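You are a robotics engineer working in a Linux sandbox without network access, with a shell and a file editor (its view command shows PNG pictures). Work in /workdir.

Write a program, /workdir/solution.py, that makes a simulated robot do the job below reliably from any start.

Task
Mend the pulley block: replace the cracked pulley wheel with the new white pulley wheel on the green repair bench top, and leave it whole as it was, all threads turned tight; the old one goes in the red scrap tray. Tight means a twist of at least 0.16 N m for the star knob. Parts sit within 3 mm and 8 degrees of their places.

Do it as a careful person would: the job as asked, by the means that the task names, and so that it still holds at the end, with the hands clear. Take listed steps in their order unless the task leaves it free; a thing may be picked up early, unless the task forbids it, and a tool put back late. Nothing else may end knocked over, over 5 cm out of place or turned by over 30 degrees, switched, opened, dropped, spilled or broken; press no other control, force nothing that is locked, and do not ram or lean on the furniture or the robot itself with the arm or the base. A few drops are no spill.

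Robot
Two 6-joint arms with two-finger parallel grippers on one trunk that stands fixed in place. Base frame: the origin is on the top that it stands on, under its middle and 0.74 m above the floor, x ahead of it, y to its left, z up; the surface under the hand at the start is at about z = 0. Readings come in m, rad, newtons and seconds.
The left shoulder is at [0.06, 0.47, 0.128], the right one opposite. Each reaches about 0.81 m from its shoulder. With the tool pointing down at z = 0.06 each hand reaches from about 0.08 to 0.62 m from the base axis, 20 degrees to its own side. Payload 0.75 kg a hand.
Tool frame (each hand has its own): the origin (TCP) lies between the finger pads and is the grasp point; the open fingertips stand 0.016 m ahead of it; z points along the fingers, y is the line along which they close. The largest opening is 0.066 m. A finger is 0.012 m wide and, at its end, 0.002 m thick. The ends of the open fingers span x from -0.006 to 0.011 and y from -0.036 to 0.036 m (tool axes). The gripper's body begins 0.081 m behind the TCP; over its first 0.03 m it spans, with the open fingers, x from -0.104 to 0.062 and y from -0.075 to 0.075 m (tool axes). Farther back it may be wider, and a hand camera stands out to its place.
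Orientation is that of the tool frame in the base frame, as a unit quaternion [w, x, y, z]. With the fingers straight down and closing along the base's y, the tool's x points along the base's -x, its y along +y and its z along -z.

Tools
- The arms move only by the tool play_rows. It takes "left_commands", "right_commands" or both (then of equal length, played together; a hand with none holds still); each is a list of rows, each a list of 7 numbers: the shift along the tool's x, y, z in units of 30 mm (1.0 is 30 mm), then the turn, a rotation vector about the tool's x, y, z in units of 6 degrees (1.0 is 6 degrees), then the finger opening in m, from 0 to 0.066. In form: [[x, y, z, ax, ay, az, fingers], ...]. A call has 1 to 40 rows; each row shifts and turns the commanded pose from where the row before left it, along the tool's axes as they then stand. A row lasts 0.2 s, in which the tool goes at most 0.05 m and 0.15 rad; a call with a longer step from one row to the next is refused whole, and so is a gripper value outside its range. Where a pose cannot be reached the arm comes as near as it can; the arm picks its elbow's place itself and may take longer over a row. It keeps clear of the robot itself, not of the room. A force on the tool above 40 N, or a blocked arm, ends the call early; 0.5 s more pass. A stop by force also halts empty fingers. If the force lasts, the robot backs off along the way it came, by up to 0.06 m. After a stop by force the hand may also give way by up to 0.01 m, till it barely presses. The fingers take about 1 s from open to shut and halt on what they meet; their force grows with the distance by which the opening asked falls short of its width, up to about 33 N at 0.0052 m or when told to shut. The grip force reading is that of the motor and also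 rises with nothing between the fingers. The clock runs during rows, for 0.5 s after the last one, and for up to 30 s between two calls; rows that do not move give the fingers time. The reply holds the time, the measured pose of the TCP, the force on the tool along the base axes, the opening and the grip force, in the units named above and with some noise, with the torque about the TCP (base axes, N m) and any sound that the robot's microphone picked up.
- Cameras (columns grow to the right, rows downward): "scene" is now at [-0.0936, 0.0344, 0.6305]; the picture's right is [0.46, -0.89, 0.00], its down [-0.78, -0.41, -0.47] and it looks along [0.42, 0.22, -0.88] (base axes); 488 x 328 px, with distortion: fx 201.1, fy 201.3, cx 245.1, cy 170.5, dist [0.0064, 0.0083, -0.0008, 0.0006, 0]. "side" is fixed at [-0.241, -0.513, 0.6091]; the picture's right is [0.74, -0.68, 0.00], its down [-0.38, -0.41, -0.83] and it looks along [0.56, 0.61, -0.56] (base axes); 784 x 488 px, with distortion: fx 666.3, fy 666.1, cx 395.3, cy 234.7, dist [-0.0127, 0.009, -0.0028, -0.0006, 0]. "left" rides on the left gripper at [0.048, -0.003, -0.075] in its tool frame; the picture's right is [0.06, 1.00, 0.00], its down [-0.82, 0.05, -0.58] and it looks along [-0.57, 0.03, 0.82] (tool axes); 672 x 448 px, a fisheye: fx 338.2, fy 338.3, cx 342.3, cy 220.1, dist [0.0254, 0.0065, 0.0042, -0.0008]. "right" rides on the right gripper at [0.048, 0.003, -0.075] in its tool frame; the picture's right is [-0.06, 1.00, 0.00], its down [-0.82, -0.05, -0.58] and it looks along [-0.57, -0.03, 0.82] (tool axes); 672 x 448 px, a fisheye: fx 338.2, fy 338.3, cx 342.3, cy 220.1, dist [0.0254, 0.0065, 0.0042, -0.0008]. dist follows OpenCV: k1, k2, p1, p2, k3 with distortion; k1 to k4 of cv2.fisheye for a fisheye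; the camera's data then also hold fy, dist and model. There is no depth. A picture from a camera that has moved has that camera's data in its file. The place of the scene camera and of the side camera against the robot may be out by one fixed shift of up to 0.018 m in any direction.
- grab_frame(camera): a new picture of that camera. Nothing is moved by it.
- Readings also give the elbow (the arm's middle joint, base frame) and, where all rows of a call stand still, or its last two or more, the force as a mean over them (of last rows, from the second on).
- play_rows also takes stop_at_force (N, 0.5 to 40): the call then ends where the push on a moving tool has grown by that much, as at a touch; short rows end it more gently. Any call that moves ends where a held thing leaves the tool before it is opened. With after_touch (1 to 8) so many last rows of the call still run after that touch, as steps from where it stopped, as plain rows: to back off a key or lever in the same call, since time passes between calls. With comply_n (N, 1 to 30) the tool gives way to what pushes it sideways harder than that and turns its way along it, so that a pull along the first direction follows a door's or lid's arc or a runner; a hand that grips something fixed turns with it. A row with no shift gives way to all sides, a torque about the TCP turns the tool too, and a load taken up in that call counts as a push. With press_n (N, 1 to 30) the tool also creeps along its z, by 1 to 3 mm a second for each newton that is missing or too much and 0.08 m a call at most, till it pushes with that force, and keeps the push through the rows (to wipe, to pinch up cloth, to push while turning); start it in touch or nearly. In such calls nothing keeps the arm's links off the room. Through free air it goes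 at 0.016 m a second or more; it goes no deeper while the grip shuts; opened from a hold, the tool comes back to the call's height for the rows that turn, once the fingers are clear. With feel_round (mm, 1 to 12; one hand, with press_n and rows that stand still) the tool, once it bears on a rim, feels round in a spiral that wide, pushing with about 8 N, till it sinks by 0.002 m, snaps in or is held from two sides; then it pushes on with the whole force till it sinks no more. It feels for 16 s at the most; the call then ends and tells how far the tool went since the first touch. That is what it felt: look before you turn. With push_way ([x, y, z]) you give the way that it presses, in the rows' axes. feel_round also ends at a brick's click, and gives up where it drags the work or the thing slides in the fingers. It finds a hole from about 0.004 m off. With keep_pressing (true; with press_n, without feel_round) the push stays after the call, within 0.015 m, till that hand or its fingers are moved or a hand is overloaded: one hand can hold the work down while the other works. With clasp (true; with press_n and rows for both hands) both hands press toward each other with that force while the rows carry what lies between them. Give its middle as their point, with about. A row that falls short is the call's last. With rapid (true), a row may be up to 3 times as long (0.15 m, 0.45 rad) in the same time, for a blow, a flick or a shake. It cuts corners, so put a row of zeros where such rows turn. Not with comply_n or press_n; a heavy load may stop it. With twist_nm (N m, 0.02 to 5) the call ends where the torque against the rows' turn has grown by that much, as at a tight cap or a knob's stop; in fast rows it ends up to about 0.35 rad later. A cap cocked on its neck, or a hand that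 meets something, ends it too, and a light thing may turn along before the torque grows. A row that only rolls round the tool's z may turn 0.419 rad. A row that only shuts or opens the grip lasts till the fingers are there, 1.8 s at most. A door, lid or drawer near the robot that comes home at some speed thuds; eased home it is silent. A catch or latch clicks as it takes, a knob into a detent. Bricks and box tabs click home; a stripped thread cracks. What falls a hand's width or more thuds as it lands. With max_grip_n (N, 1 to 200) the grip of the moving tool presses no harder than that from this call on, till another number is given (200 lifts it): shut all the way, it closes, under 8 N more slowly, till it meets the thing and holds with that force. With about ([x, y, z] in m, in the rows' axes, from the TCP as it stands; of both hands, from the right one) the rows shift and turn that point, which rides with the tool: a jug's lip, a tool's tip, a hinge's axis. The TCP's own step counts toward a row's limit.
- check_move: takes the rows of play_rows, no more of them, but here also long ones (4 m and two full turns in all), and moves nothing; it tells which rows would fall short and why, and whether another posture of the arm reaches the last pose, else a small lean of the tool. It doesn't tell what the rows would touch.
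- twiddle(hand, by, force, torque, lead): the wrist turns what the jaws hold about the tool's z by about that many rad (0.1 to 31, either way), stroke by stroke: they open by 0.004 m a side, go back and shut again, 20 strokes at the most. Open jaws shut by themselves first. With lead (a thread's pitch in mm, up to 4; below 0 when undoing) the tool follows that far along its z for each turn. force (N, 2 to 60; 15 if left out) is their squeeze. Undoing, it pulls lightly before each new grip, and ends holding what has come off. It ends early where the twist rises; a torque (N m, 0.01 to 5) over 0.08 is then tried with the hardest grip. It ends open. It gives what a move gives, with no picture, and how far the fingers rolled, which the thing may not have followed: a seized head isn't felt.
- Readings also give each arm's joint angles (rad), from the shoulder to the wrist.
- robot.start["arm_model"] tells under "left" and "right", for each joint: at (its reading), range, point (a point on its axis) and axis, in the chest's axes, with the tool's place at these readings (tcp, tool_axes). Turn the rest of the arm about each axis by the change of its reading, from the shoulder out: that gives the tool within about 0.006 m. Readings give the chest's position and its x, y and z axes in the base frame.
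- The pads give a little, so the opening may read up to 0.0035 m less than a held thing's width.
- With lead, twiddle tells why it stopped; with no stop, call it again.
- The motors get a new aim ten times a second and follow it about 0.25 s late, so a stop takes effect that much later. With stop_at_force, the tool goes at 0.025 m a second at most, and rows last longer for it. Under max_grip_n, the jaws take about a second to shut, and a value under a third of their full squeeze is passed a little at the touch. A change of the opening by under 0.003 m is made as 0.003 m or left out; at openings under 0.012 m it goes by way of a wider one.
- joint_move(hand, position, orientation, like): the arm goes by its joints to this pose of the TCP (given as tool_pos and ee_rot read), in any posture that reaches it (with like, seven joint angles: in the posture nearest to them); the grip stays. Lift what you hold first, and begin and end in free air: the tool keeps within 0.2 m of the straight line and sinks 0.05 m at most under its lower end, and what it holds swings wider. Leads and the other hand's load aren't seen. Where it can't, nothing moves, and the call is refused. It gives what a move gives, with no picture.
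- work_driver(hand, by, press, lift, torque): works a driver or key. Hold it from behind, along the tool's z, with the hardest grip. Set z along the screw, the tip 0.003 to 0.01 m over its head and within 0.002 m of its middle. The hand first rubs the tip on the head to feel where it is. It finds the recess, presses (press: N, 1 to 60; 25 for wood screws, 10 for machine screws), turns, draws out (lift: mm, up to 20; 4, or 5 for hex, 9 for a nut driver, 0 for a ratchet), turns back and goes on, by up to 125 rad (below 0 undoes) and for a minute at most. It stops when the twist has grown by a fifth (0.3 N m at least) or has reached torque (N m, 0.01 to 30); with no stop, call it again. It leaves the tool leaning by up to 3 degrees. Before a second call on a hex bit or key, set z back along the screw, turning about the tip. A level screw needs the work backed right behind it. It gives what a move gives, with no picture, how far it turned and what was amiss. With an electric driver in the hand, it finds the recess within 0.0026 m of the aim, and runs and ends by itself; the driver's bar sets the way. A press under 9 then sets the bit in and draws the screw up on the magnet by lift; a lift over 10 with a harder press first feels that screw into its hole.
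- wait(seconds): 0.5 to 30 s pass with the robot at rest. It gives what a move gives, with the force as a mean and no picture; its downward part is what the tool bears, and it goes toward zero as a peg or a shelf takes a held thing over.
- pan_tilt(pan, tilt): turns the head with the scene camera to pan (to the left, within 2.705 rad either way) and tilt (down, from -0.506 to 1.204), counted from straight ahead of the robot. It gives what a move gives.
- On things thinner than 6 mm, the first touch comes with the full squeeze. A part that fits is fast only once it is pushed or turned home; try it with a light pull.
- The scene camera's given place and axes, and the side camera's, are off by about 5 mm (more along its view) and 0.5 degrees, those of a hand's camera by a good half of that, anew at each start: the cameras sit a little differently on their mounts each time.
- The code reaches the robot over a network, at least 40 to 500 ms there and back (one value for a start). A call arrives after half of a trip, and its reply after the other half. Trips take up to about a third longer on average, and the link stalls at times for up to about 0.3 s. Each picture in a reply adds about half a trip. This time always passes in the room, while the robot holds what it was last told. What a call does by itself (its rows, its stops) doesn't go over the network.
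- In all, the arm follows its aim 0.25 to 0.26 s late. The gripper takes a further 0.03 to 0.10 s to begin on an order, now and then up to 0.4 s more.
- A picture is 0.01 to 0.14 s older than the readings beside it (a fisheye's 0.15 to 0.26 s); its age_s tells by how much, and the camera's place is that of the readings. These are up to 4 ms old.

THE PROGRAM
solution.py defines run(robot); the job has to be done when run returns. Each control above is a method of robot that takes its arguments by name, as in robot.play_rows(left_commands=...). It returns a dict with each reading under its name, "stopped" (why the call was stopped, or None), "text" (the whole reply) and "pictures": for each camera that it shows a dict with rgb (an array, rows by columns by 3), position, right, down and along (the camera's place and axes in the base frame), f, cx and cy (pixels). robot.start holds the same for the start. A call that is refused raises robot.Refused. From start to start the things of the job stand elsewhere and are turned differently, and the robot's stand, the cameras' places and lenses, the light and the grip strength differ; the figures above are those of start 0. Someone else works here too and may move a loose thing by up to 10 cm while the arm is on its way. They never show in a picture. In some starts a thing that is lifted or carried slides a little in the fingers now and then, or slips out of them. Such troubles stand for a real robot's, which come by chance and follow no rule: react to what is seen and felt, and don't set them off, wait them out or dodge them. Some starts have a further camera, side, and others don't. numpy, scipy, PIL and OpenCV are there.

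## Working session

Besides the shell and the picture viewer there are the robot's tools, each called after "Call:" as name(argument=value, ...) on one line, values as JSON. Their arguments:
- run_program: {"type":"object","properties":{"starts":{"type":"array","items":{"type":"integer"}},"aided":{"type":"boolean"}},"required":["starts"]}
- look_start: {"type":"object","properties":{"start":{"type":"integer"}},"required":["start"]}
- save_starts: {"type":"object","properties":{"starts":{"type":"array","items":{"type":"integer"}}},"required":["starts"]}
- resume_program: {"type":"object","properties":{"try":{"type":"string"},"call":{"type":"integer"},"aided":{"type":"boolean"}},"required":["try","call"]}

Start 0 reads:
clock: 0.0
left_tool_pos: [0.3119, 0.1654, 0.2309]
left_ee_rot: [-0.005, 0.001, 1.0, 0.007]
left_force: [-0.7, 0.8, -0.2]
left_ft_torque: [-0.03, -0.01, 0.01]
left_width: 0.0661
left_gripper_force: 0.2
left_joint angles: [0.88, 0.134, 0.0, 1.393, 0.0, 1.632, 0.876]
left_elbow: [0.123, 0.3939, 0.4168]
right_tool_pos: [0.3359, -0.1081, 0.2567]
right_ee_rot: [-0.005, -0.004, 1.0, -0.006]
right_force: [-0.8, 0.6, 0.9]
right_ft_torque: [-0.01, -0.01, 0.0]
right_width: 0.0661
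right_gripper_force: 0.1
right_joint angles: [0.92, 0.38, 0.0, 0.946, 0.0, 1.831, 0.911]
right_elbow: [0.1609, -0.3371, 0.3841]
chest position: [0.0, 0.0002, 0.1281]
chest axes: [[1.0, 0.0004, 0.0], [-0.0004, 1.0, 0.0], [0.0, 0.0, 1.0]]
head pan, tilt: [0.478, 1.079]
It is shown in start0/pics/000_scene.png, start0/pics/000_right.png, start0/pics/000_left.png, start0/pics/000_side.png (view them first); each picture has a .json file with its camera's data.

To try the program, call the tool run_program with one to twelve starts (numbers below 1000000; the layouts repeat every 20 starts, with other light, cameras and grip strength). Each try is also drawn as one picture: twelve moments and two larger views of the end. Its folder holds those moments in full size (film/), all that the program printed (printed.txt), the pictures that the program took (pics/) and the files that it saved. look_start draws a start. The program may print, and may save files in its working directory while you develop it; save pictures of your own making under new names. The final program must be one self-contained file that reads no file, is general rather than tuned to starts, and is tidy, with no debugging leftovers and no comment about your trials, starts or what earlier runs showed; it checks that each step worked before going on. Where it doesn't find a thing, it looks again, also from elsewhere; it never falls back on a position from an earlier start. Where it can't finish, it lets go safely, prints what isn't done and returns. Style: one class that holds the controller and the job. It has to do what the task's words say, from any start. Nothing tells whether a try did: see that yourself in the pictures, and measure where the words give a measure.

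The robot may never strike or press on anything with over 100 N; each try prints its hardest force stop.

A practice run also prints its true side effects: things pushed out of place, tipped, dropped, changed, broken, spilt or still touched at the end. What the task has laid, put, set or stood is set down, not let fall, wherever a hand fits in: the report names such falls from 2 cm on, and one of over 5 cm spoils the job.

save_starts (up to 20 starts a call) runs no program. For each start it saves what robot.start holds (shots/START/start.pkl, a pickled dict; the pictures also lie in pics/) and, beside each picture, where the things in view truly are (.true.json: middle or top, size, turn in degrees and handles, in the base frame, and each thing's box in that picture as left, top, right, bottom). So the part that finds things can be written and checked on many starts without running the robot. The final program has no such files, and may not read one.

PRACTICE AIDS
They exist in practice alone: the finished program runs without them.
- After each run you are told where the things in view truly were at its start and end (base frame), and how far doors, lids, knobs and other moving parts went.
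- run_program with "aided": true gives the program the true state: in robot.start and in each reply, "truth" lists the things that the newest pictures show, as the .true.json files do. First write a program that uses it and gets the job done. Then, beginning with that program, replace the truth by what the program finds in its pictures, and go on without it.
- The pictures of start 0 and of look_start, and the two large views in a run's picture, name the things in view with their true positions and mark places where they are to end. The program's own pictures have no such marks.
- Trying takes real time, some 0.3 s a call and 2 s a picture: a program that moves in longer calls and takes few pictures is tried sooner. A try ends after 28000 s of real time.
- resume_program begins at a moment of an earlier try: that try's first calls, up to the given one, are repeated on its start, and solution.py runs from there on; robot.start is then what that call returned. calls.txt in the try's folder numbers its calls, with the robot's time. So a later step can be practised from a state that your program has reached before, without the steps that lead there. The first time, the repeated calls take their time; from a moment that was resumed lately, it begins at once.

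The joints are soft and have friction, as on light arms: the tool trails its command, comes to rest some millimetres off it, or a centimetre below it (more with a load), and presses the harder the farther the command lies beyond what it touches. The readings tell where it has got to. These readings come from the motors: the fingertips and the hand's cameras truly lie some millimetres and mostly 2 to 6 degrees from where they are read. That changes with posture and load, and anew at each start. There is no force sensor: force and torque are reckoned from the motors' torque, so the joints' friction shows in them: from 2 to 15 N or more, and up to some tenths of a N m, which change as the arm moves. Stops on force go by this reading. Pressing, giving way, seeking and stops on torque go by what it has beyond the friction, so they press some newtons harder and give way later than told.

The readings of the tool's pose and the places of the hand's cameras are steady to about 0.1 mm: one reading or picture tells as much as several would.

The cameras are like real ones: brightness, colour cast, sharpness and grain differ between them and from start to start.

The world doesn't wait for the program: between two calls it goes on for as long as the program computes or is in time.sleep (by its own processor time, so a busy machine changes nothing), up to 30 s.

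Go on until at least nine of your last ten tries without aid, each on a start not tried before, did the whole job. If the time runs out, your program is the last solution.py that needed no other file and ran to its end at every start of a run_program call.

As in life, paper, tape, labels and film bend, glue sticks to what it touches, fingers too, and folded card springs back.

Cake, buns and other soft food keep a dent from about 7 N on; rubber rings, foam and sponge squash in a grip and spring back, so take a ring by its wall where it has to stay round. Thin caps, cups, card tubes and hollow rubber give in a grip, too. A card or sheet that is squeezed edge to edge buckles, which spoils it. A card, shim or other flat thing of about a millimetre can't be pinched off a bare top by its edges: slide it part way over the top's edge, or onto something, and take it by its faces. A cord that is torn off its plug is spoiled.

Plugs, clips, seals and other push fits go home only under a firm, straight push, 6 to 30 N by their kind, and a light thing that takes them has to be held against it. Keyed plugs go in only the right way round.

```bash
cd /workdir; ls -laR . | head -50; nproc; free -g; python3 -c "import cv2, scipy, numpy; print(cv2.__version__, scipy.__version__, numpy.__version__)"; pip list 2>/dev/null
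```

```text
.:
total 16
drwxr-xr-x  4 agent agent 4096 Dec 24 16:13 .
drwxr-xr-x 22 root  root  4096 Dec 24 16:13 ..
drwxr-xr-x  2 agent agent 4096 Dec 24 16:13 pics
drwxr-xr-x  3 agent agent 4096 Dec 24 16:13 start0

./pics:
total 8
drwxr-xr-x 2 agent agent 4096 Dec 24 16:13 .
drwxr-xr-x 4 agent agent 4096 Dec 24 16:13 ..

./start0:
total 12
drwxr-xr-x 3 agent agent 4096 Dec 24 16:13 .
drwxr-xr-x 4 agent agent 4096 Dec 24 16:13 ..
drwxr-xr-x 2 agent agent 4096 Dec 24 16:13 pics

./start0/pics:
total 1668
drwxr-xr-x 2 agent agent   4096 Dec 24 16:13 .
drwxr-xr-x 3 agent agent   4096 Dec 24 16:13 ..
-rw-r--r-- 1 agent agent    272 Jan  1  1970 000_left.json
-rw-r--r-- 1 agent agent 443864 Jan  1  1970 000_left.png
-rw-r--r-- 1 agent agent    277 Jan  1  1970 000_right.json
-rw-r--r-- 1 agent agent 453857 Jan  1  1970 000_right.png
-rw-r--r-- 1 agent agent    276 Jan  1  1970 000_scene.json
-rw-r--r-- 1 agent agent 267938 Jan  1  1970 000_scene.png
-rw-r--r-- 1 agent agent    277 Jan  1  1970 000_side.json
-rw-r--r-- 1 agent agent 510870 Jan  1  1970 000_side.png
2
               total        used        free      shared  buff/cache   available
Mem:               3           0           3           0           0           3
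Swap:              0           0           0
4.12.0 1.16.1 2.3.5
```

View /workdir/start0/pics/000_scene.png

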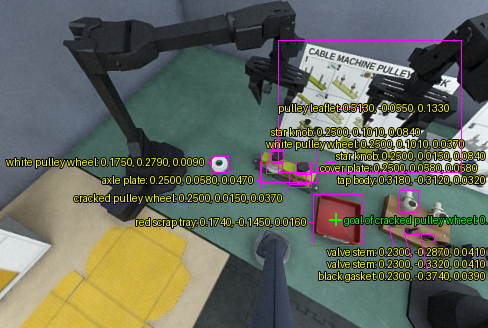

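View /workdir/start0/pics/000_side.png

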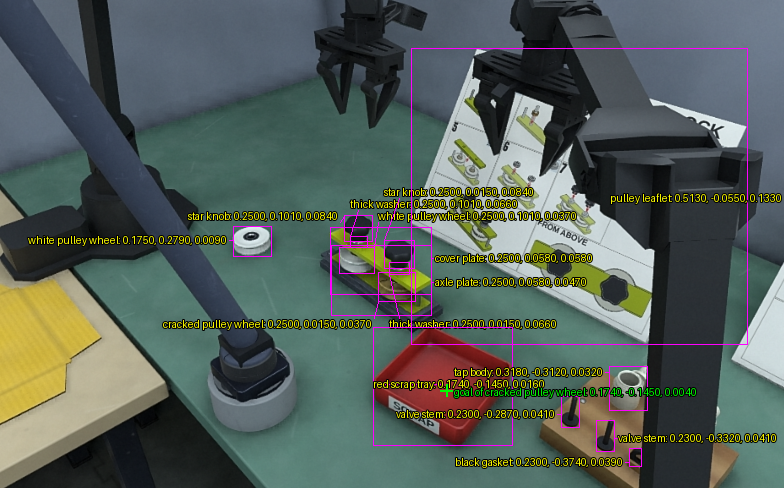

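View /workdir/start0/pics/000_left.png

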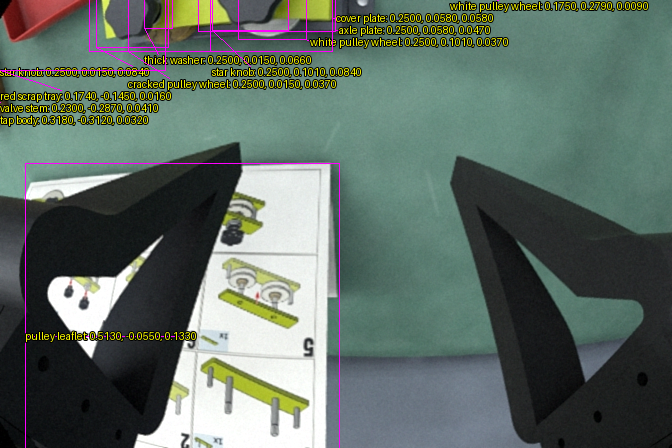

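View /workdir/start0/pics/000_right.png

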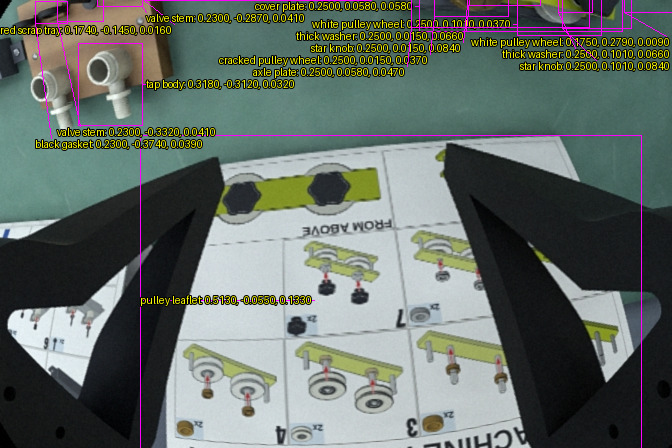

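Call:
save_starts(starts=[0,1,2,3,4,5,6,7,8,9,10,11,12,13,14,15,16,17,18,19])

```text
shots/0: start.pkl, pics/000_scene.true.json, pics/000_right.true.json, pics/000_left.true.json, pics/000_side.true.json
shots/1: start.pkl, pics/000_scene.true.json, pics/000_right.true.json, pics/000_left.true.json, pics/000_side.true.json
shots/2: start.pkl, pics/000_scene.true.json, pics/000_right.true.json, pics/000_left.true.json, pics/000_side.true.json
shots/3: start.pkl, pics/000_scene.true.json, pics/000_right.true.json, pics/000_left.true.json, pics/000_side.true.json
shots/4: start.pkl, pics/000_scene.true.json, pics/000_right.true.json, pics/000_left.true.json, pics/000_side.true.json
shots/5: start.pkl, pics/000_scene.true.json, pics/000_right.true.json, pics/000_left.true.json, pics/000_side.true.json
shots/6: start.pkl, pics/000_scene.true.json, pics/000_right.true.json, pics/000_left.true.json, pics/000_side.true.json
shots/7: start.pkl, pics/000_scene.true.json, pics/000_right.true.json, pics/000_left.true.json, pics/000_side.true.json
shots/8: start.pkl, pics/000_scene.true.json, pics/000_right.true.json, pics/000_left.true.json, pics/000_side.true.json
shots/9: start.pkl, pics/000_scene.true.json, pics/000_right.true.json, pics/000_left.true.json, pics/000_side.true.json
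shots/10: start.pkl, pics/000_scene.true.json, pics/000_right.true.json, pics/000_left.true.json, pics/000_side.true.json
shots/11: start.pkl, pics/000_scene.true.json, pics/000_right.true.json, pics/000_left.true.json, pics/000_side.true.json
shots/12: start.pkl, pics/000_scene.true.json, pics/000_right.true.json, pics/000_left.true.json, pics/000_side.true.json
shots/13: start.pkl, pics/000_scene.true.json, pics/000_right.true.json, pics/000_left.true.json, pics/000_side.true.json
shots/14: start.pkl, pics/000_scene.true.json, pics/000_right.true.json, pics/000_left.true.json, pics/000_side.true.json
shots/15: start.pkl, pics/000_scene.true.json, pics/000_right.true.json, pics/000_left.true.json, pics/000_side.true.json
shots/16: start.pkl, pics/000_scene.true.json, pics/000_right.true.json, pics/000_left.true.json, pics/000_side.true.json
shots/17: start.pkl, pics/000_scene.true.json, pics/000_right.true.json, pics/000_left.true.json, pics/000_side.true.json
shots/18: start.pkl, pics/000_scene.true.json, pics/000_right.true.json, pics/000_left.true.json, pics/000_side.true.json
shots/19: start.pkl, pics/000_scene.true.json, pics/000_right.true.json, pics/000_left.true.json, pics/000_side.true.json
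```

```bash
cd /workdir; cat start0/pics/*.json
```

```text
{"position": [0.2653, 0.1616, 0.3064], "right": [-0.0564, 0.9983, 0.0146], "down": [0.8225, 0.0382, 0.5675], "along": [0.566, 0.044, -0.8233], "f": 338.2, "cx": 342.3, "cy": 220.1, "fy": 338.3, "dist": [0.0254, 0.0065, 0.0042, -0.0008], "model": "fisheye", "age_s": 0.224}{"position": [0.2884, -0.1044, 0.3319], "right": [0.0533, 0.9985, -0.0132], "down": [0.8228, -0.0365, 0.5672], "along": [0.5658, -0.0411, -0.8235], "f": 338.2, "cx": 342.3, "cy": 220.1, "fy": 338.3, "dist": [0.0254, 0.0065, 0.0042, -0.0008], "model": "fisheye", "age_s": 0.244}{"position": [-0.0936, 0.0344, 0.6305], "right": [0.4611, -0.8874, 0.0], "down": [-0.7818, -0.4062, -0.4731], "along": [0.4198, 0.2181, -0.881], "f": 201.1, "cx": 245.1, "cy": 170.5, "fy": 201.3, "dist": [0.0064, 0.0083, -0.0008, 0.0006, 0], "model": "radial", "age_s": 0.033}{"position": [-0.241, -0.513, 0.6091], "right": [0.7374, -0.6754, 0.0], "down": [-0.3786, -0.4134, -0.8281], "along": [0.5593, 0.6107, -0.5606], "f": 666.3, "cx": 395.3, "cy": 234.7, "fy": 666.1, "dist": [-0.0127, 0.009, -0.0028, -0.0006, 0], "model": "radial", "age_s": 0.089}
```

```bash
cd /workdir; ls -la shots/0 shots/0/pics; cat shots/0/pics/000_side.true.json; python3 -c "
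import pickle
s=pickle.load(open('shots/0/start.pkl','rb'))
for k,v in s.items():
    if k=='pictures':
        for c,p in v.items(): print(c,{a:(b if a!='rgb' else b.shape) for a,b in p.items()})
    else: print(k,':',v)
"
```

```text
shots/0:
total 3372
drwxr-xr-x  3 agent agent    4096 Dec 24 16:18 .
drwxr-xr-x 22 agent agent    4096 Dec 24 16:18 ..
drwxr-xr-x  2 agent agent    4096 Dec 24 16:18 pics
-rw-r--r--  1 agent agent 3439841 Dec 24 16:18 start.pkl

shots/0/pics:
total 1668
drwxr-xr-x 2 agent agent   4096 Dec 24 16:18 .
drwxr-xr-x 3 agent agent   4096 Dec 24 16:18 ..
-rw-r--r-- 1 agent agent    272 Jan  1  1970 000_left.json
-rw-r--r-- 1 agent agent 448838 Jan  1  1970 000_left.png
-rw-r--r-- 1 agent agent   2623 Jan  1  1970 000_left.true.json
-rw-r--r-- 1 agent agent    277 Jan  1  1970 000_right.json
-rw-r--r-- 1 agent agent 444101 Jan  1  1970 000_right.png
-rw-r--r-- 1 agent agent   2701 Jan  1  1970 000_right.true.json
-rw-r--r-- 1 agent agent    276 Jan  1  1970 000_scene.json
-rw-r--r-- 1 agent agent 261791 Jan  1  1970 000_scene.png
-rw-r--r-- 1 agent agent   2664 Jan  1  1970 000_scene.true.json
-rw-r--r-- 1 agent agent    277 Jan  1  1970 000_side.json
-rw-r--r-- 1 agent agent 506003 Jan  1  1970 000_side.png
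-rw-r--r-- 1 agent agent   2722 Jan  1  1970 000_side.true.json
{"time_s": 0.0, "things": [{"name": "white pulley wheel", "centre": [0.25, 0.101, 0.037], "size": [0.057, 0.057, 0.018], "yaw": -90.0, "tilt": 0, "foot_top_z": [0.028, 0.046], "box": [339, 247, 374, 273]}, {"name": "white pulley wheel", "centre": [0.175, 0.279, 0.009], "size": [0.057, 0.057, 0.018], "yaw": 71.0, "tilt": 0, "foot_top_z": [0.0, 0.018], "box": [233, 226, 271, 256]}, {"name": "cover plate", "centre": [0.25, 0.058, 0.058], "size": [0.18, 0.032, 0.008], "yaw": -90.0, "tilt": 0, "foot_top_z": [0.054, 0.062], "box": [330, 227, 431, 294]}, {"name": "thick washer", "centre": [0.25, 0.101, 0.066], "size": [0.026, 0.026, 0.008], "yaw": -90.0, "tilt": 0, "foot_top_z": [0.062, 0.07], "box": [350, 236, 367, 247]}, {"name": "thick washer", "centre": [0.25, 0.015, 0.066], "size": [0.026, 0.026, 0.008], "yaw": -90.0, "tilt": 0, "foot_top_z": [0.062, 0.07], "box": [389, 262, 409, 274]}, {"name": "star knob", "centre": [0.25, 0.101, 0.084], "size": [0.041, 0.036, 0.027], "yaw": -90.0, "tilt": 0, "foot_top_z": [0.071, 0.098], "box": [344, 215, 372, 241]}, {"name": "star knob", "centre": [0.25, 0.015, 0.084], "size": [0.041, 0.036, 0.027], "yaw": -90.0, "tilt": 0, "foot_top_z": [0.071, 0.098], "box": [384, 240, 414, 268]}, {"name": "cracked pulley wheel", "centre": [0.25, 0.015, 0.037], "size": [0.057, 0.057, 0.018], "yaw": -90.0, "tilt": 0, "foot_top_z": [0.028, 0.046], "box": [378, 272, 415, 301]}, {"name": "red scrap tray", "top": [0.174, -0.145, 0.004], "size": [0.119, 0.119], "yaw": -79.0}, {"name": "axle plate", "centre": [0.25, 0.058, 0.047], "size": [0.18, 0.036, 0.07], "yaw": -90.0, "tilt": 0, "foot_top_z": [0.012, 0.082], "box": [331, 245, 431, 315]}, {"name": "pulley leaflet", "centre": [0.513, -0.055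, 0.133], "size": [0.42, 0.193, 0.265], "yaw": -86.0, "tilt": 0, "foot_top_z": [0.0, 0.265], "box": [411, 48, 747, 344]}, {"name": "red scrap tray", "centre": [0.174, -0.145, 0.016], "size": [0.125, 0.125, 0.032], "yaw": -79.0, "tilt": 0, "foot_top_z": [0.0, 0.032], "box": [373, 327, 512, 445]}, {"name": "tap body", "centre": [0.318, -0.312, 0.032], "size": [0.032, 0.067, 0.06], "yaw": -90.0, "tilt": 0, "foot_top_z": [0.002, 0.062], "box": [609, 366, 647, 410]}, {"name": "valve stem", "centre": [0.23, -0.287, 0.041], "size": [0.019, 0.019, 0.045], "yaw": -90.0, "tilt": 0, "foot_top_z": [0.019, 0.064], "box": [561, 396, 579, 427]}, {"name": "valve stem", "centre": [0.23, -0.332, 0.041], "size": [0.019, 0.019, 0.045], "yaw": -90.0, "tilt": 0, "foot_top_z": [0.019, 0.064], "box": [596, 420, 614, 451]}, {"name": "black gasket", "centre": [0.23, -0.374, 0.039], "size": [0.027, 0.027, 0.006], "yaw": -90.0, "tilt": 90, "foot_top_z": [0.026, 0.053], "box": [629, 448, 641, 466]}]}stopped : None
text : clock: 0.0
left_tool_pos: [0.3119, 0.1654, 0.2309]
left_ee_rot: [-0.005, 0.001, 1.0, 0.007]
left_force: [-0.7, 0.8, -0.2]
left_ft_torque: [-0.03, -0.01, 0.01]
left_width: 0.0661
left_gripper_force: 0.2
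left_joint angles: [0.88, 0.134, 0.0, 1.393, 0.0, 1.632, 0.876]
left_elbow: [0.123, 0.3939, 0.4168]
right_tool_pos: [0.3359, -0.1081, 0.2567]
right_ee_rot: [-0.005, -0.004, 1.0, -0.006]
right_force: [-0.8, 0.6, 0.9]
right_ft_torque: [-0.01, -0.01, 0.0]
right_width: 0.0661
right_gripper_force: 0.1
right_joint angles: [0.92, 0.38, 0.0, 0.946, 0.0, 1.831, 0.911]
right_elbow: [0.1609, -0.3371, 0.3841]
chest position: [0.0, 0.0002, 0.1281]
chest axes: [[1.0, 0.0004, 0.0], [-0.0004, 1.0, 0.0], [0.0, 0.0, 1.0]]
head pan, tilt: [0.478, 1.079]
clock : 0.0
left_tool_pos : [0.3119, 0.1654, 0.2309]
left_ee_rot : [-0.005, 0.001, 1.0, 0.007]
left_force : [-0.7, 0.8, -0.2]
left_ft_torque : [-0.03, -0.01, 0.01]
left_width : 0.0661
left_gripper_force : 0.2
left_joint angles : [0.88, 0.134, 0.0, 1.393, 0.0, 1.632, 0.876]
left_elbow : [0.123, 0.3939, 0.4168]
right_tool_pos : [0.3359, -0.1081, 0.2567]
right_ee_rot : [-0.005, -0.004, 1.0, -0.006]
right_force : [-0.8, 0.6, 0.9]
right_ft_torque : [-0.01, -0.01, 0.0]
right_width : 0.0661
right_gripper_force : 0.1
right_joint angles : [0.92, 0.38, 0.0, 0.946, 0.0, 1.831, 0.911]
right_elbow : [0.1609, -0.3371, 0.3841]
chest position : [0.0, 0.0002, 0.1281]
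chest axes : [[1.0, 0.0004, 0.0], [-0.0004, 1.0, 0.0], [0.0, 0.0, 1.0]]
head pan, tilt : [0.478, 1.079]
scene {'position': array([-0.0936,  0.0344,  0.6305]), 'right': array([ 0.4611, -0.8874,  0.    ]), 'down': array([-0.7818, -0.4062, -0.4731]), 'along': array([ 0.4198,  0.2181, -0.881 ]), 'f': 201.1, 'cx': 245.1, 'cy': 170.5, 'fy': 201.3, 'dist': array([ 0.0064,  0.0083, -0.0008,  0.0006,  0.    ]), 'model': 'radial', 'age_s': 0.033, 'rgb': (328, 488, 3)}
right {'position': array([ 0.2884, -0.1044,  0.3319]), 'right': array([ 0.0533,  0.9985, -0.0132]), 'down': array([ 0.8228, -0.0365,  0.5672]), 'along': array([ 0.5658, -0.0411, -0.8235]), 'f': 338.2, 'cx': 342.3, 'cy': 220.1, 'fy': 338.3, 'dist': array([ 0.0254,  0.0065,  0.0042, -0.0008]), 'model': 'fisheye', 'age_s': 0.244, 'rgb': (448, 672, 3)}
left {'position': array([0.2653, 0.1616, 0.3064]), 'right': array([-0.0564,  0.9983,  0.0146]), 'down': array([0.8225, 0.0382, 0.5675]), 'along': array([ 0.566 ,  0.044 , -0.8233]), 'f': 338.2, 'cx': 342.3, 'cy': 220.1, 'fy': 338.3, 'dist': array([ 0.0254,  0.0065,  0.0042, -0.0008]), 'model': 'fisheye', 'age_s': 0.224, 'rgb': (448, 672, 3)}
side {'position': array([-0.241 , -0.513 ,  0.6091]), 'right': array([ 0.7374, -0.6754,  0.    ]), 'down': array([-0.3786, -0.4134, -0.8281]), 'along': array([ 0.5593,  0.6107, -0.5606]), 'f': 666.3, 'cx': 395.3, 'cy': 234.7, 'fy': 666.1, 'dist': array([-0.0127,  0.009 , -0.0028, -0.0006,  0.    ]), 'model': 'radial', 'age_s': 0.089, 'rgb': (488, 784, 3)}
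arm_model : {'left': {'at': [0.88034, 0.13422, 0.0, 1.39225, -0.00052, 1.63241, 0.87668], 'range': [[-3.05433, 3.05433], [-1.81514, 1.22173], [0.0, 0.0], [0.03491, 3.10669], [-3.05433, 3.05433], [-1.8326, 2.19911], [-3.05433, 3.05433]], 'point': [[0.06, 0.47, -0.048], [0.06, 0.47, 0.0], [0.06, 0.47, 0.0], [0.1232, 0.3935, 0.2894], [0.2504, 0.2395, 0.2982], [0.3141, 0.1625, 0.3027], [0.3129, 0.1639, 0.1979]], 'axis': [[0.0, 0.0, -1.0], [0.7709, 0.6369, 0.0], [0.0, 0.0, 0.0], [0.7709, 0.6369, 0.0], [-0.6363, 0.7702, -0.0443], [0.7709, 0.637, 0.0004], [0.0107, -0.0136, 0.9999]], 'slides': [False, False, False, False, False, False, False], 'tcp': [0.312, 0.1652, 0.1029], 'tool_axes': [[-0.9999, 0.0028, 0.0099], [0.0029, 0.9999, 0.0136], [-0.0099, 0.0136, -0.9999]]}, 'right': {'at': [0.91926, 0.38118, 0.0, 0.94667, 0.00087, 1.83068, 0.91193], 'range': [[-3.05433, 3.05433], [-1.81514, 1.22173], [0.0, 0.0], [0.03491, 3.10669], [-3.05433, 3.05433], [-1.8326, 2.19911], [-3.05433, 3.05433]], 'point': [[0.06, -0.47, -0.048], [0.06, -0.47, 0.0], [0.06, -0.47, 0.0], [0.1612, -0.3373, 0.2563], [0.2789, -0.1829, 0.3044], [0.3378, -0.1057, 0.3285], [0.3366, -0.1071, 0.2237]], 'axis': [[0.0, 0.0, 1.0], [-0.7952, 0.6064, 0.0], [0.0, 0.0, 0.0], [-0.7952, 0.6064, 0.0], [0.5886, 0.7719, 0.2405], [-0.7953, 0.6062, 0.0008], [-0.011, -0.013, -0.9999]], 'slides': [False, False, False, False, False, False, False], 'tcp': [0.3357, -0.1083, 0.1288], 'tool_axes': [[-0.9999, -0.0068, 0.0103], [-0.007, 0.9999, -0.0129], [-0.0102, -0.013, -0.9999]]}}
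```

```bash
cd /workdir; cat > /tmp/list.py <<'E'
import json,glob,pickle
for s in range(20):
    th={}
    for f in glob.glob(f'shots/{s}/pics/*.true.json'):
        for t in json.load(open(f))['things']:
            if 'centre' in t: th[(t['name'],tuple(t['centre']))]=t
    st=pickle.load(open(f'shots/{s}/start.pkl','rb'))
    print('== start',s, st['left_tool_pos'],st['right_tool_pos'],st['chest position'],st['head pan, tilt'], st['pictures']['scene']['position'], st['pictures']['scene']['rgb'].shape, st['pictures']['left']['f'])
    for k,t in sorted(th.items()):
        print('   ',t['name'],t['centre'],t['size'],t['yaw'],t['tilt'])
E
python3 /tmp/list.py | grep -v -e valve -e gasket -e "tap body" | head -150
```

```text
== start 0 [0.3119, 0.1654, 0.2309] [0.3359, -0.1081, 0.2567] [0.0, 0.0002, 0.1281] [0.478, 1.079] [-0.0936  0.0344  0.6305] (328, 488, 3) 338.2
    axle plate [0.25, 0.058, 0.047] [0.18, 0.036, 0.07] -90.0 0
    cover plate [0.25, 0.058, 0.058] [0.18, 0.032, 0.008] -90.0 0
    cracked pulley wheel [0.25, 0.015, 0.037] [0.057, 0.057, 0.018] -90.0 0
    pulley leaflet [0.513, -0.055, 0.133] [0.42, 0.193, 0.265] -86.0 0
    red scrap tray [0.174, -0.145, 0.016] [0.125, 0.125, 0.032] -79.0 0
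    star knob [0.25, 0.015, 0.084] [0.041, 0.036, 0.027] -90.0 0
    star knob [0.25, 0.101, 0.084] [0.041, 0.036, 0.027] -90.0 0
    thick washer [0.25, 0.015, 0.066] [0.026, 0.026, 0.008] -90.0 0
    thick washer [0.25, 0.101, 0.066] [0.026, 0.026, 0.008] -90.0 0
    white pulley wheel [0.175, 0.279, 0.009] [0.057, 0.057, 0.018] 71.0 0
    white pulley wheel [0.25, 0.101, 0.037] [0.057, 0.057, 0.018] -90.0 0
== start 1 [0.3506, 0.2273, 0.2312] [0.3308, -0.1226, 0.2565] [0.0, 0.0001, 0.128] [-0.426, 1.201] [-0.1019 -0.0264  0.6221] (328, 488, 3) 338.2
    axle plate [0.25, 0.058, 0.047] [0.18, 0.036, 0.07] -90.0 0
    cover plate [0.25, 0.058, 0.058] [0.18, 0.032, 0.008] -90.0 0
    cracked pulley wheel [0.25, 0.015, 0.037] [0.057, 0.057, 0.018] -90.0 0
    pulley leaflet [0.559, -0.046, 0.133] [0.42, 0.193, 0.265] -76.0 0
    red scrap tray [0.135, -0.131, 0.016] [0.125, 0.125, 0.032] -85.0 0
    star knob [0.25, 0.015, 0.084] [0.041, 0.036, 0.027] -90.0 0
    star knob [0.25, 0.101, 0.084] [0.041, 0.036, 0.027] -90.0 0
    thick washer [0.25, 0.015, 0.066] [0.026, 0.026, 0.008] -90.0 0
    thick washer [0.25, 0.101, 0.066] [0.026, 0.026, 0.008] -90.0 0
    white pulley wheel [0.25, 0.101, 0.037] [0.057, 0.057, 0.018] -90.0 0
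    white pulley wheel [0.351, 0.064, 0.009] [0.057, 0.057, 0.018] 30.0 0
== start 2 [0.2995, 0.1883, 0.279] [0.337, -0.1031, 0.23] [-0.0, -0.0002, 0.128] [-0.077, 1.192] [-0.0958 -0.0049  0.6225] (328, 488, 3) 338.2
    axle plate [0.25, 0.058, 0.047] [0.18, 0.036, 0.07] -90.0 0
    cover plate [0.25, 0.058, 0.058] [0.18, 0.032, 0.008] -90.0 0
    cracked pulley wheel [0.25, 0.015, 0.037] [0.057, 0.057, 0.018] -90.0 0
    pulley leaflet [0.543, 0.145, 0.133] [0.42, 0.193, 0.265] -86.0 0
    red scrap tray [0.134, -0.154, 0.016] [0.125, 0.125, 0.032] -87.0 0
    star knob [0.25, 0.015, 0.084] [0.041, 0.036, 0.027] -90.0 0
    star knob [0.25, 0.101, 0.084] [0.041, 0.036, 0.027] -90.0 0
    thick washer [0.25, 0.015, 0.066] [0.026, 0.026, 0.008] -90.0 0
    thick washer [0.25, 0.101, 0.066] [0.026, 0.026, 0.008] -90.0 0
    white pulley wheel [0.154, 0.154, 0.009] [0.057, 0.057, 0.018] 176.0 0
    white pulley wheel [0.25, 0.101, 0.037] [0.057, 0.057, 0.018] -90.0 0
== start 3 [0.2957, 0.1944, 0.2899] [0.3341, -0.1131, 0.2302] [0.0, 0.0, 0.1281] [-0.246, 1.143] [-0.0931 -0.0168  0.6259] (328, 488, 3) 338.2
    axle plate [0.25, 0.057, 0.047] [0.18, 0.036, 0.07] -90.0 0
    cover plate [0.25, 0.057, 0.058] [0.18, 0.032, 0.008] -90.0 0
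    cracked pulley wheel [0.25, 0.015, 0.037] [0.057, 0.057, 0.018] -90.0 0
    pulley leaflet [0.556, -0.073, 0.133] [0.42, 0.193, 0.265] -97.0 0
    red scrap tray [0.343, -0.144, 0.016] [0.125, 0.125, 0.032] -75.0 0
    star knob [0.25, 0.014, 0.084] [0.041, 0.036, 0.027] -90.0 0
    star knob [0.25, 0.1, 0.084] [0.041, 0.036, 0.027] -90.0 0
    thick washer [0.25, 0.014, 0.066] [0.026, 0.026, 0.008] -90.0 0
    thick washer [0.25, 0.1, 0.066] [0.026, 0.026, 0.008] -90.0 0
    white pulley wheel [0.25, 0.1, 0.037] [0.057, 0.057, 0.018] -90.0 0
    white pulley wheel [0.368, 0.028, 0.009] [0.057, 0.057, 0.018] 66.0 0
== start 4 [0.3453, 0.0696, 0.2298] [0.3078, -0.1725, 0.2314] [0.0001, 0.0001, 0.1279] [-0.066, 0.888] [-0.0704 -0.0059  0.6462] (328, 488, 3) 338.2
    axle plate [0.25, 0.007, 0.047] [0.18, 0.036, 0.07] -90.0 0
    cover plate [0.25, 0.007, 0.058] [0.18, 0.032, 0.008] -90.0 0
    cracked pulley wheel [0.25, -0.035, 0.037] [0.057, 0.057, 0.018] -90.0 0
    pulley leaflet [0.622, 0.015, 0.133] [0.42, 0.193, 0.265] -89.0 0
    red scrap tray [0.32, -0.211, 0.016] [0.125, 0.125, 0.032] -119.0 0
    star knob [0.25, -0.036, 0.084] [0.041, 0.036, 0.027] -90.0 0
    star knob [0.25, 0.05, 0.084] [0.041, 0.036, 0.027] -90.0 0
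    thick washer [0.25, -0.036, 0.066] [0.026, 0.026, 0.008] -90.0 0
    thick washer [0.25, 0.05, 0.066] [0.026, 0.026, 0.008] -90.0 0
    white pulley wheel [0.231, 0.201, 0.009] [0.057, 0.057, 0.018] -165.0 0
    white pulley wheel [0.25, 0.05, 0.037] [0.057, 0.057, 0.018] -90.0 0
== start 5 [0.3545, 0.2207, 0.2311] [0.327, -0.132, 0.2304] [0.0001, 0.0002, 0.128] [0.431, 1.178] [-0.1002  0.0275  0.6235] (328, 488, 3) 338.2
    axle plate [0.25, 0.057, 0.047] [0.18, 0.036, 0.07] -90.0 0
    cover plate [0.25, 0.057, 0.058] [0.18, 0.032, 0.008] -90.0 0
    cracked pulley wheel [0.25, 0.015, 0.037] [0.057, 0.057, 0.018] -90.0 0
    pulley leaflet [0.478, 0.069, 0.133] [0.42, 0.193, 0.265] -80.0 0
    red scrap tray [0.22, -0.137, 0.016] [0.125, 0.125, 0.032] -97.0 0
    star knob [0.25, 0.014, 0.084] [0.041, 0.036, 0.027] -90.0 0
    star knob [0.25, 0.1, 0.084] [0.041, 0.036, 0.027] -90.0 0
    thick washer [0.25, 0.014, 0.066] [0.026, 0.026, 0.008] -90.0 0
    thick washer [0.25, 0.1, 0.066] [0.026, 0.026, 0.008] -90.0 0
    white pulley wheel [0.085, 0.223, 0.009] [0.057, 0.057, 0.018] 138.0 0
    white pulley wheel [0.25, 0.1, 0.037] [0.057, 0.057, 0.018] -90.0 0
== start 6 [0.3123, 0.1643, 0.2312] [0.3412, -0.0907, 0.23] [-0.0001, 0.0001, 0.1279] [-0.215, 0.995] [-0.0801 -0.0175  0.6371] (328, 488, 3) 338.2
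    axle plate [0.25, 0.057, 0.047] [0.18, 0.036, 0.07] -90.0 0
    cover plate [0.25, 0.057, 0.058] [0.18, 0.032, 0.008] -90.0 0
    cracked pulley wheel [0.25, 0.015, 0.037] [0.057, 0.057, 0.018] -90.0 0
    pulley leaflet [0.541, 0.13, 0.133] [0.42, 0.193, 0.265] -88.0 0
    red scrap tray [0.381, -0.168, 0.016] [0.125, 0.125, 0.032] -90.0 0
    star knob [0.25, 0.014, 0.084] [0.041, 0.036, 0.027] -90.0 0
    star knob [0.25, 0.1, 0.084] [0.041, 0.036, 0.027] -90.0 0
    thick washer [0.25, 0.014, 0.066] [0.026, 0.026, 0.008] -90.0 0
    thick washer [0.25, 0.1, 0.066] [0.026, 0.026, 0.008] -90.0 0
    white pulley wheel [0.25, 0.1, 0.037] [0.057, 0.057, 0.018] -90.0 0
    white pulley wheel [0.338, 0.063, 0.009] [0.057, 0.057, 0.018] 82.0 0
== start 7 [0.3147, 0.1587, 0.231] [0.3388, -0.0979, 0.23] [0.0001, 0.0001, 0.1279] [-0.101, 0.853] [-0.0683 -0.0094  0.6494] (328, 488, 3) 338.2
    axle plate [0.25, 0.058, 0.047] [0.18, 0.036, 0.07] -90.0 0
    cover plate [0.25, 0.058, 0.058] [0.18, 0.032, 0.008] -90.0 0
    cracked pulley wheel [0.25, 0.015, 0.037] [0.057, 0.057, 0.018] -90.0 0
    pulley leaflet [0.517, 0.189, 0.133] [0.42, 0.193, 0.265] -94.0 0
    red scrap tray [0.347, -0.186, 0.016] [0.125, 0.125, 0.032] -114.0 0
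    star knob [0.25, 0.015, 0.084] [0.041, 0.036, 0.027] -90.0 0
    star knob [0.25, 0.101, 0.084] [0.041, 0.036, 0.027] -90.0 0
    thick washer [0.25, 0.015, 0.066] [0.026, 0.026, 0.008] -90.0 0
    thick washer [0.25, 0.101, 0.066] [0.026, 0.026, 0.008] -90.0 0
    white pulley wheel [0.239, 0.262, 0.009] [0.057, 0.057, 0.018] -50.0 0
    white pulley wheel [0.25, 0.101, 0.037] [0.057, 0.057, 0.018] -90.0 0
== start 8 [0.2949, 0.2974, 0.3416] [0.2876, -0.0244, 0.2297] [-0.0001, -0.0001, 0.1281] [0.147, 1.201] [-0.097   0.0093  0.622 ] (328, 488, 3) 338.2
    axle plate [0.25, 0.108, 0.047] [0.18, 0.036, 0.07] -90.0 0
    cover plate [0.25, 0.108, 0.058] [0.18, 0.032, 0.008] -90.0 0
    cracked pulley wheel [0.25, 0.065, 0.037] [0.057, 0.057, 0.018] -90.0 0
    pulley leaflet [0.544, 0.09, 0.133] [0.42, 0.193, 0.265] -91.0 0
    red scrap tray [0.149, -0.088, 0.016] [0.125, 0.125, 0.032] -117.0 0
    star knob [0.25, 0.065, 0.084] [0.041, 0.036, 0.027] -90.0 0
    star knob [0.25, 0.151, 0.084] [0.041, 0.036, 0.027] -90.0 0
    thick washer [0.25, 0.065, 0.066] [0.026, 0.026, 0.008] -90.0 0
    thick washer [0.25, 0.151, 0.066] [0.026, 0.026, 0.008] -90.0 0
    white pulley wheel [0.25, 0.151, 0.037] [0.057, 0.057, 0.018] -90.0 0
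    white pulley wheel [0.287, 0.356, 0.009] [0.057, 0.057, 0.018] 81.0 0
== start 9 [0.3602, 0.2104, 0.2311] [0.3271, -0.1322, 0.2616] [0.0003, 0.0, 0.1279] [0.267, 1.175] [-0.0962  0.0174  0.6238] (328, 488, 3) 338.2
    axle plate [0.25, 0.057, 0.047] [0.18, 0.036, 0.07] -90.0 0
    cover plate [0.25, 0.057, 0.058] [0.18, 0.032, 0.008] -90.0 0
    cracked pulley wheel [0.25, 0.015, 0.037] [0.057, 0.057, 0.018] -90.0 0
    pulley leaflet [0.499, 0.063, 0.133] [0.42, 0.193, 0.265] -100.0 0
    red scrap tray [0.169, -0.146, 0.016] [0.125, 0.125, 0.032] -105.0 0
    star knob [0.25, 0.014, 0.084] [0.041, 0.036, 0.027] -90.0 0
    star knob [0.25, 0.1, 0.084] [0.041, 0.036, 0.027] -90.0 0
    thick washer [0.25, 0.014, 0.066] [0.026, 0.026, 0.008] -90.0 0
    thick washer [0.25, 0.1, 0.066] [0.026, 0.026, 0.008] -90.0 0
    white pulley wheel [0.114, 0.335, 0.009] [0.057, 0.057, 0.018] -32.0 0
    white pulley wheel [0.25, 0.1, 0.037] [0.057, 0.057, 0.018] -90.0 0
== start 10 [0.3164, 0.156, 0.231] [0.345, -0.0738, 0.2299] [0.0001, -0.0001, 0.1281] [-0.471, 0.979] [-0.0861 -0.0377  0.6384] (328, 488, 3) 338.2
    axle plate [0.25, 0.058, 0.047] [0.18, 0.036, 0.07] -90.0 0
    cover plate [0.25, 0.058, 0.058] [0.18, 0.032, 0.008] -90.0 0
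    cracked pulley wheel [0.25, 0.015, 0.037] [0.057, 0.057, 0.018] -90.0 0
    pulley leaflet [0.529, 0.137, 0.133] [0.42, 0.193, 0.265] -87.0 0
    red scrap tray [0.186, -0.157, 0.016] [0.125, 0.125, 0.032] -114.0 0
    star knob [0.25, 0.015, 0.084] [0.041, 0.036, 0.027] -90.0 0
    star knob [0.25, 0.101, 0.084] [0.041, 0.036, 0.027] -90.0 0
    thick washer [0.25, 0.015, 0.066] [0.026, 0.026, 0.008] -90.0 0
    thick washer [0.25, 0.101, 0.066] [0.026, 0.026, 0.008] -90.0 0
    white pulley wheel [0.25, 0.101, 0.037] [0.057, 0.057, 0.018] -90.0 0
    white pulley wheel [0.363, 0.075, 0.009] [0.057, 0.057, 0.018] 56.0 0
== start 11 [0.3076, 0.284, 0.3027] [0.2889, -0.0042, 0.2295] [-0.0001, -0.0002, 0.128] [0.288, 1.073] [-0.0878  0.0213  0.6309] (328, 488, 3) 338.2
    axle plate [0.25, 0.108, 0.047] [0.18, 0.036, 0.07] -90.0 0
    cover plate [0.25, 0.108, 0.058] [0.18, 0.032, 0.008] -90.0 0
    cracked pulley wheel [0.25, 0.065, 0.037] [0.057, 0.057, 0.018] -90.0 0
    pulley leaflet [0.553, 0.007, 0.133] [0.42, 0.193, 0.265] -104.0 0
    red scrap tray [0.303, -0.102, 0.016] [0.125, 0.125, 0.032] -100.0 0
    star knob [0.25, 0.065, 0.084] [0.041, 0.036, 0.027] -90.0 0
    star knob [0.25, 0.151, 0.084] [0.041, 0.036, 0.027] -90.0 0
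    thick washer [0.25, 0.065, 0.066] [0.026, 0.026, 0.008] -90.0 0
    thick washer [0.25, 0.151, 0.066] [0.026, 0.026, 0.008] -90.0 0
    white pulley wheel [0.132, 0.271, 0.009] [0.057, 0.057, 0.018] 166.0 0
    white pulley wheel [0.25, 0.151, 0.037] [0.057, 0.057, 0.018] -90.0 0
== start 12 [0.3048, 0.1797, 0.2891] [0.3266, -0.1337, 0.2311] [-0.0002, 0.0, 0.1282] [0.353, 1.073] [-0.0895  0.0259  0.6309] (328, 488, 3) 338.2
    axle plate [0.25, 0.058, 0.047] [0.18, 0.036, 0.07] -90.0 0
    cover plate [0.25, 0.058, 0.058] [0.18, 0.032, 0.008] -90.0 0
    cracked pulley wheel [0.25, 0.015, 0.037] [0.057, 0.057, 0.018] -90.0 0
    pulley leaflet [0.595, -0.051, 0.133] [0.42, 0.193, 0.265] -92.0 0
    red scrap tray [0.182, -0.147, 0.016] [0.125, 0.125, 0.032] -70.0 0
```

```bash
cd /workdir; mkdir -p view; python3 -c "
import cv2,numpy as np
for name,cam,w in (('side','side',490),('scene','scene',488)):
    ims=[cv2.imread(f'shots/{s}/pics/000_{cam}.png') for s in range(20)]
    ims=[cv2.resize(i,(w,int(w*0.65)),interpolation=cv2.INTER_AREA) for i in ims]
    m=np.vstack([np.hstack(ims[r*4:r*4+4]) for r in range(5)])
    cv2.imwrite(f'view/all_{name}.png',m)
"
```

```text
(no output)
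```

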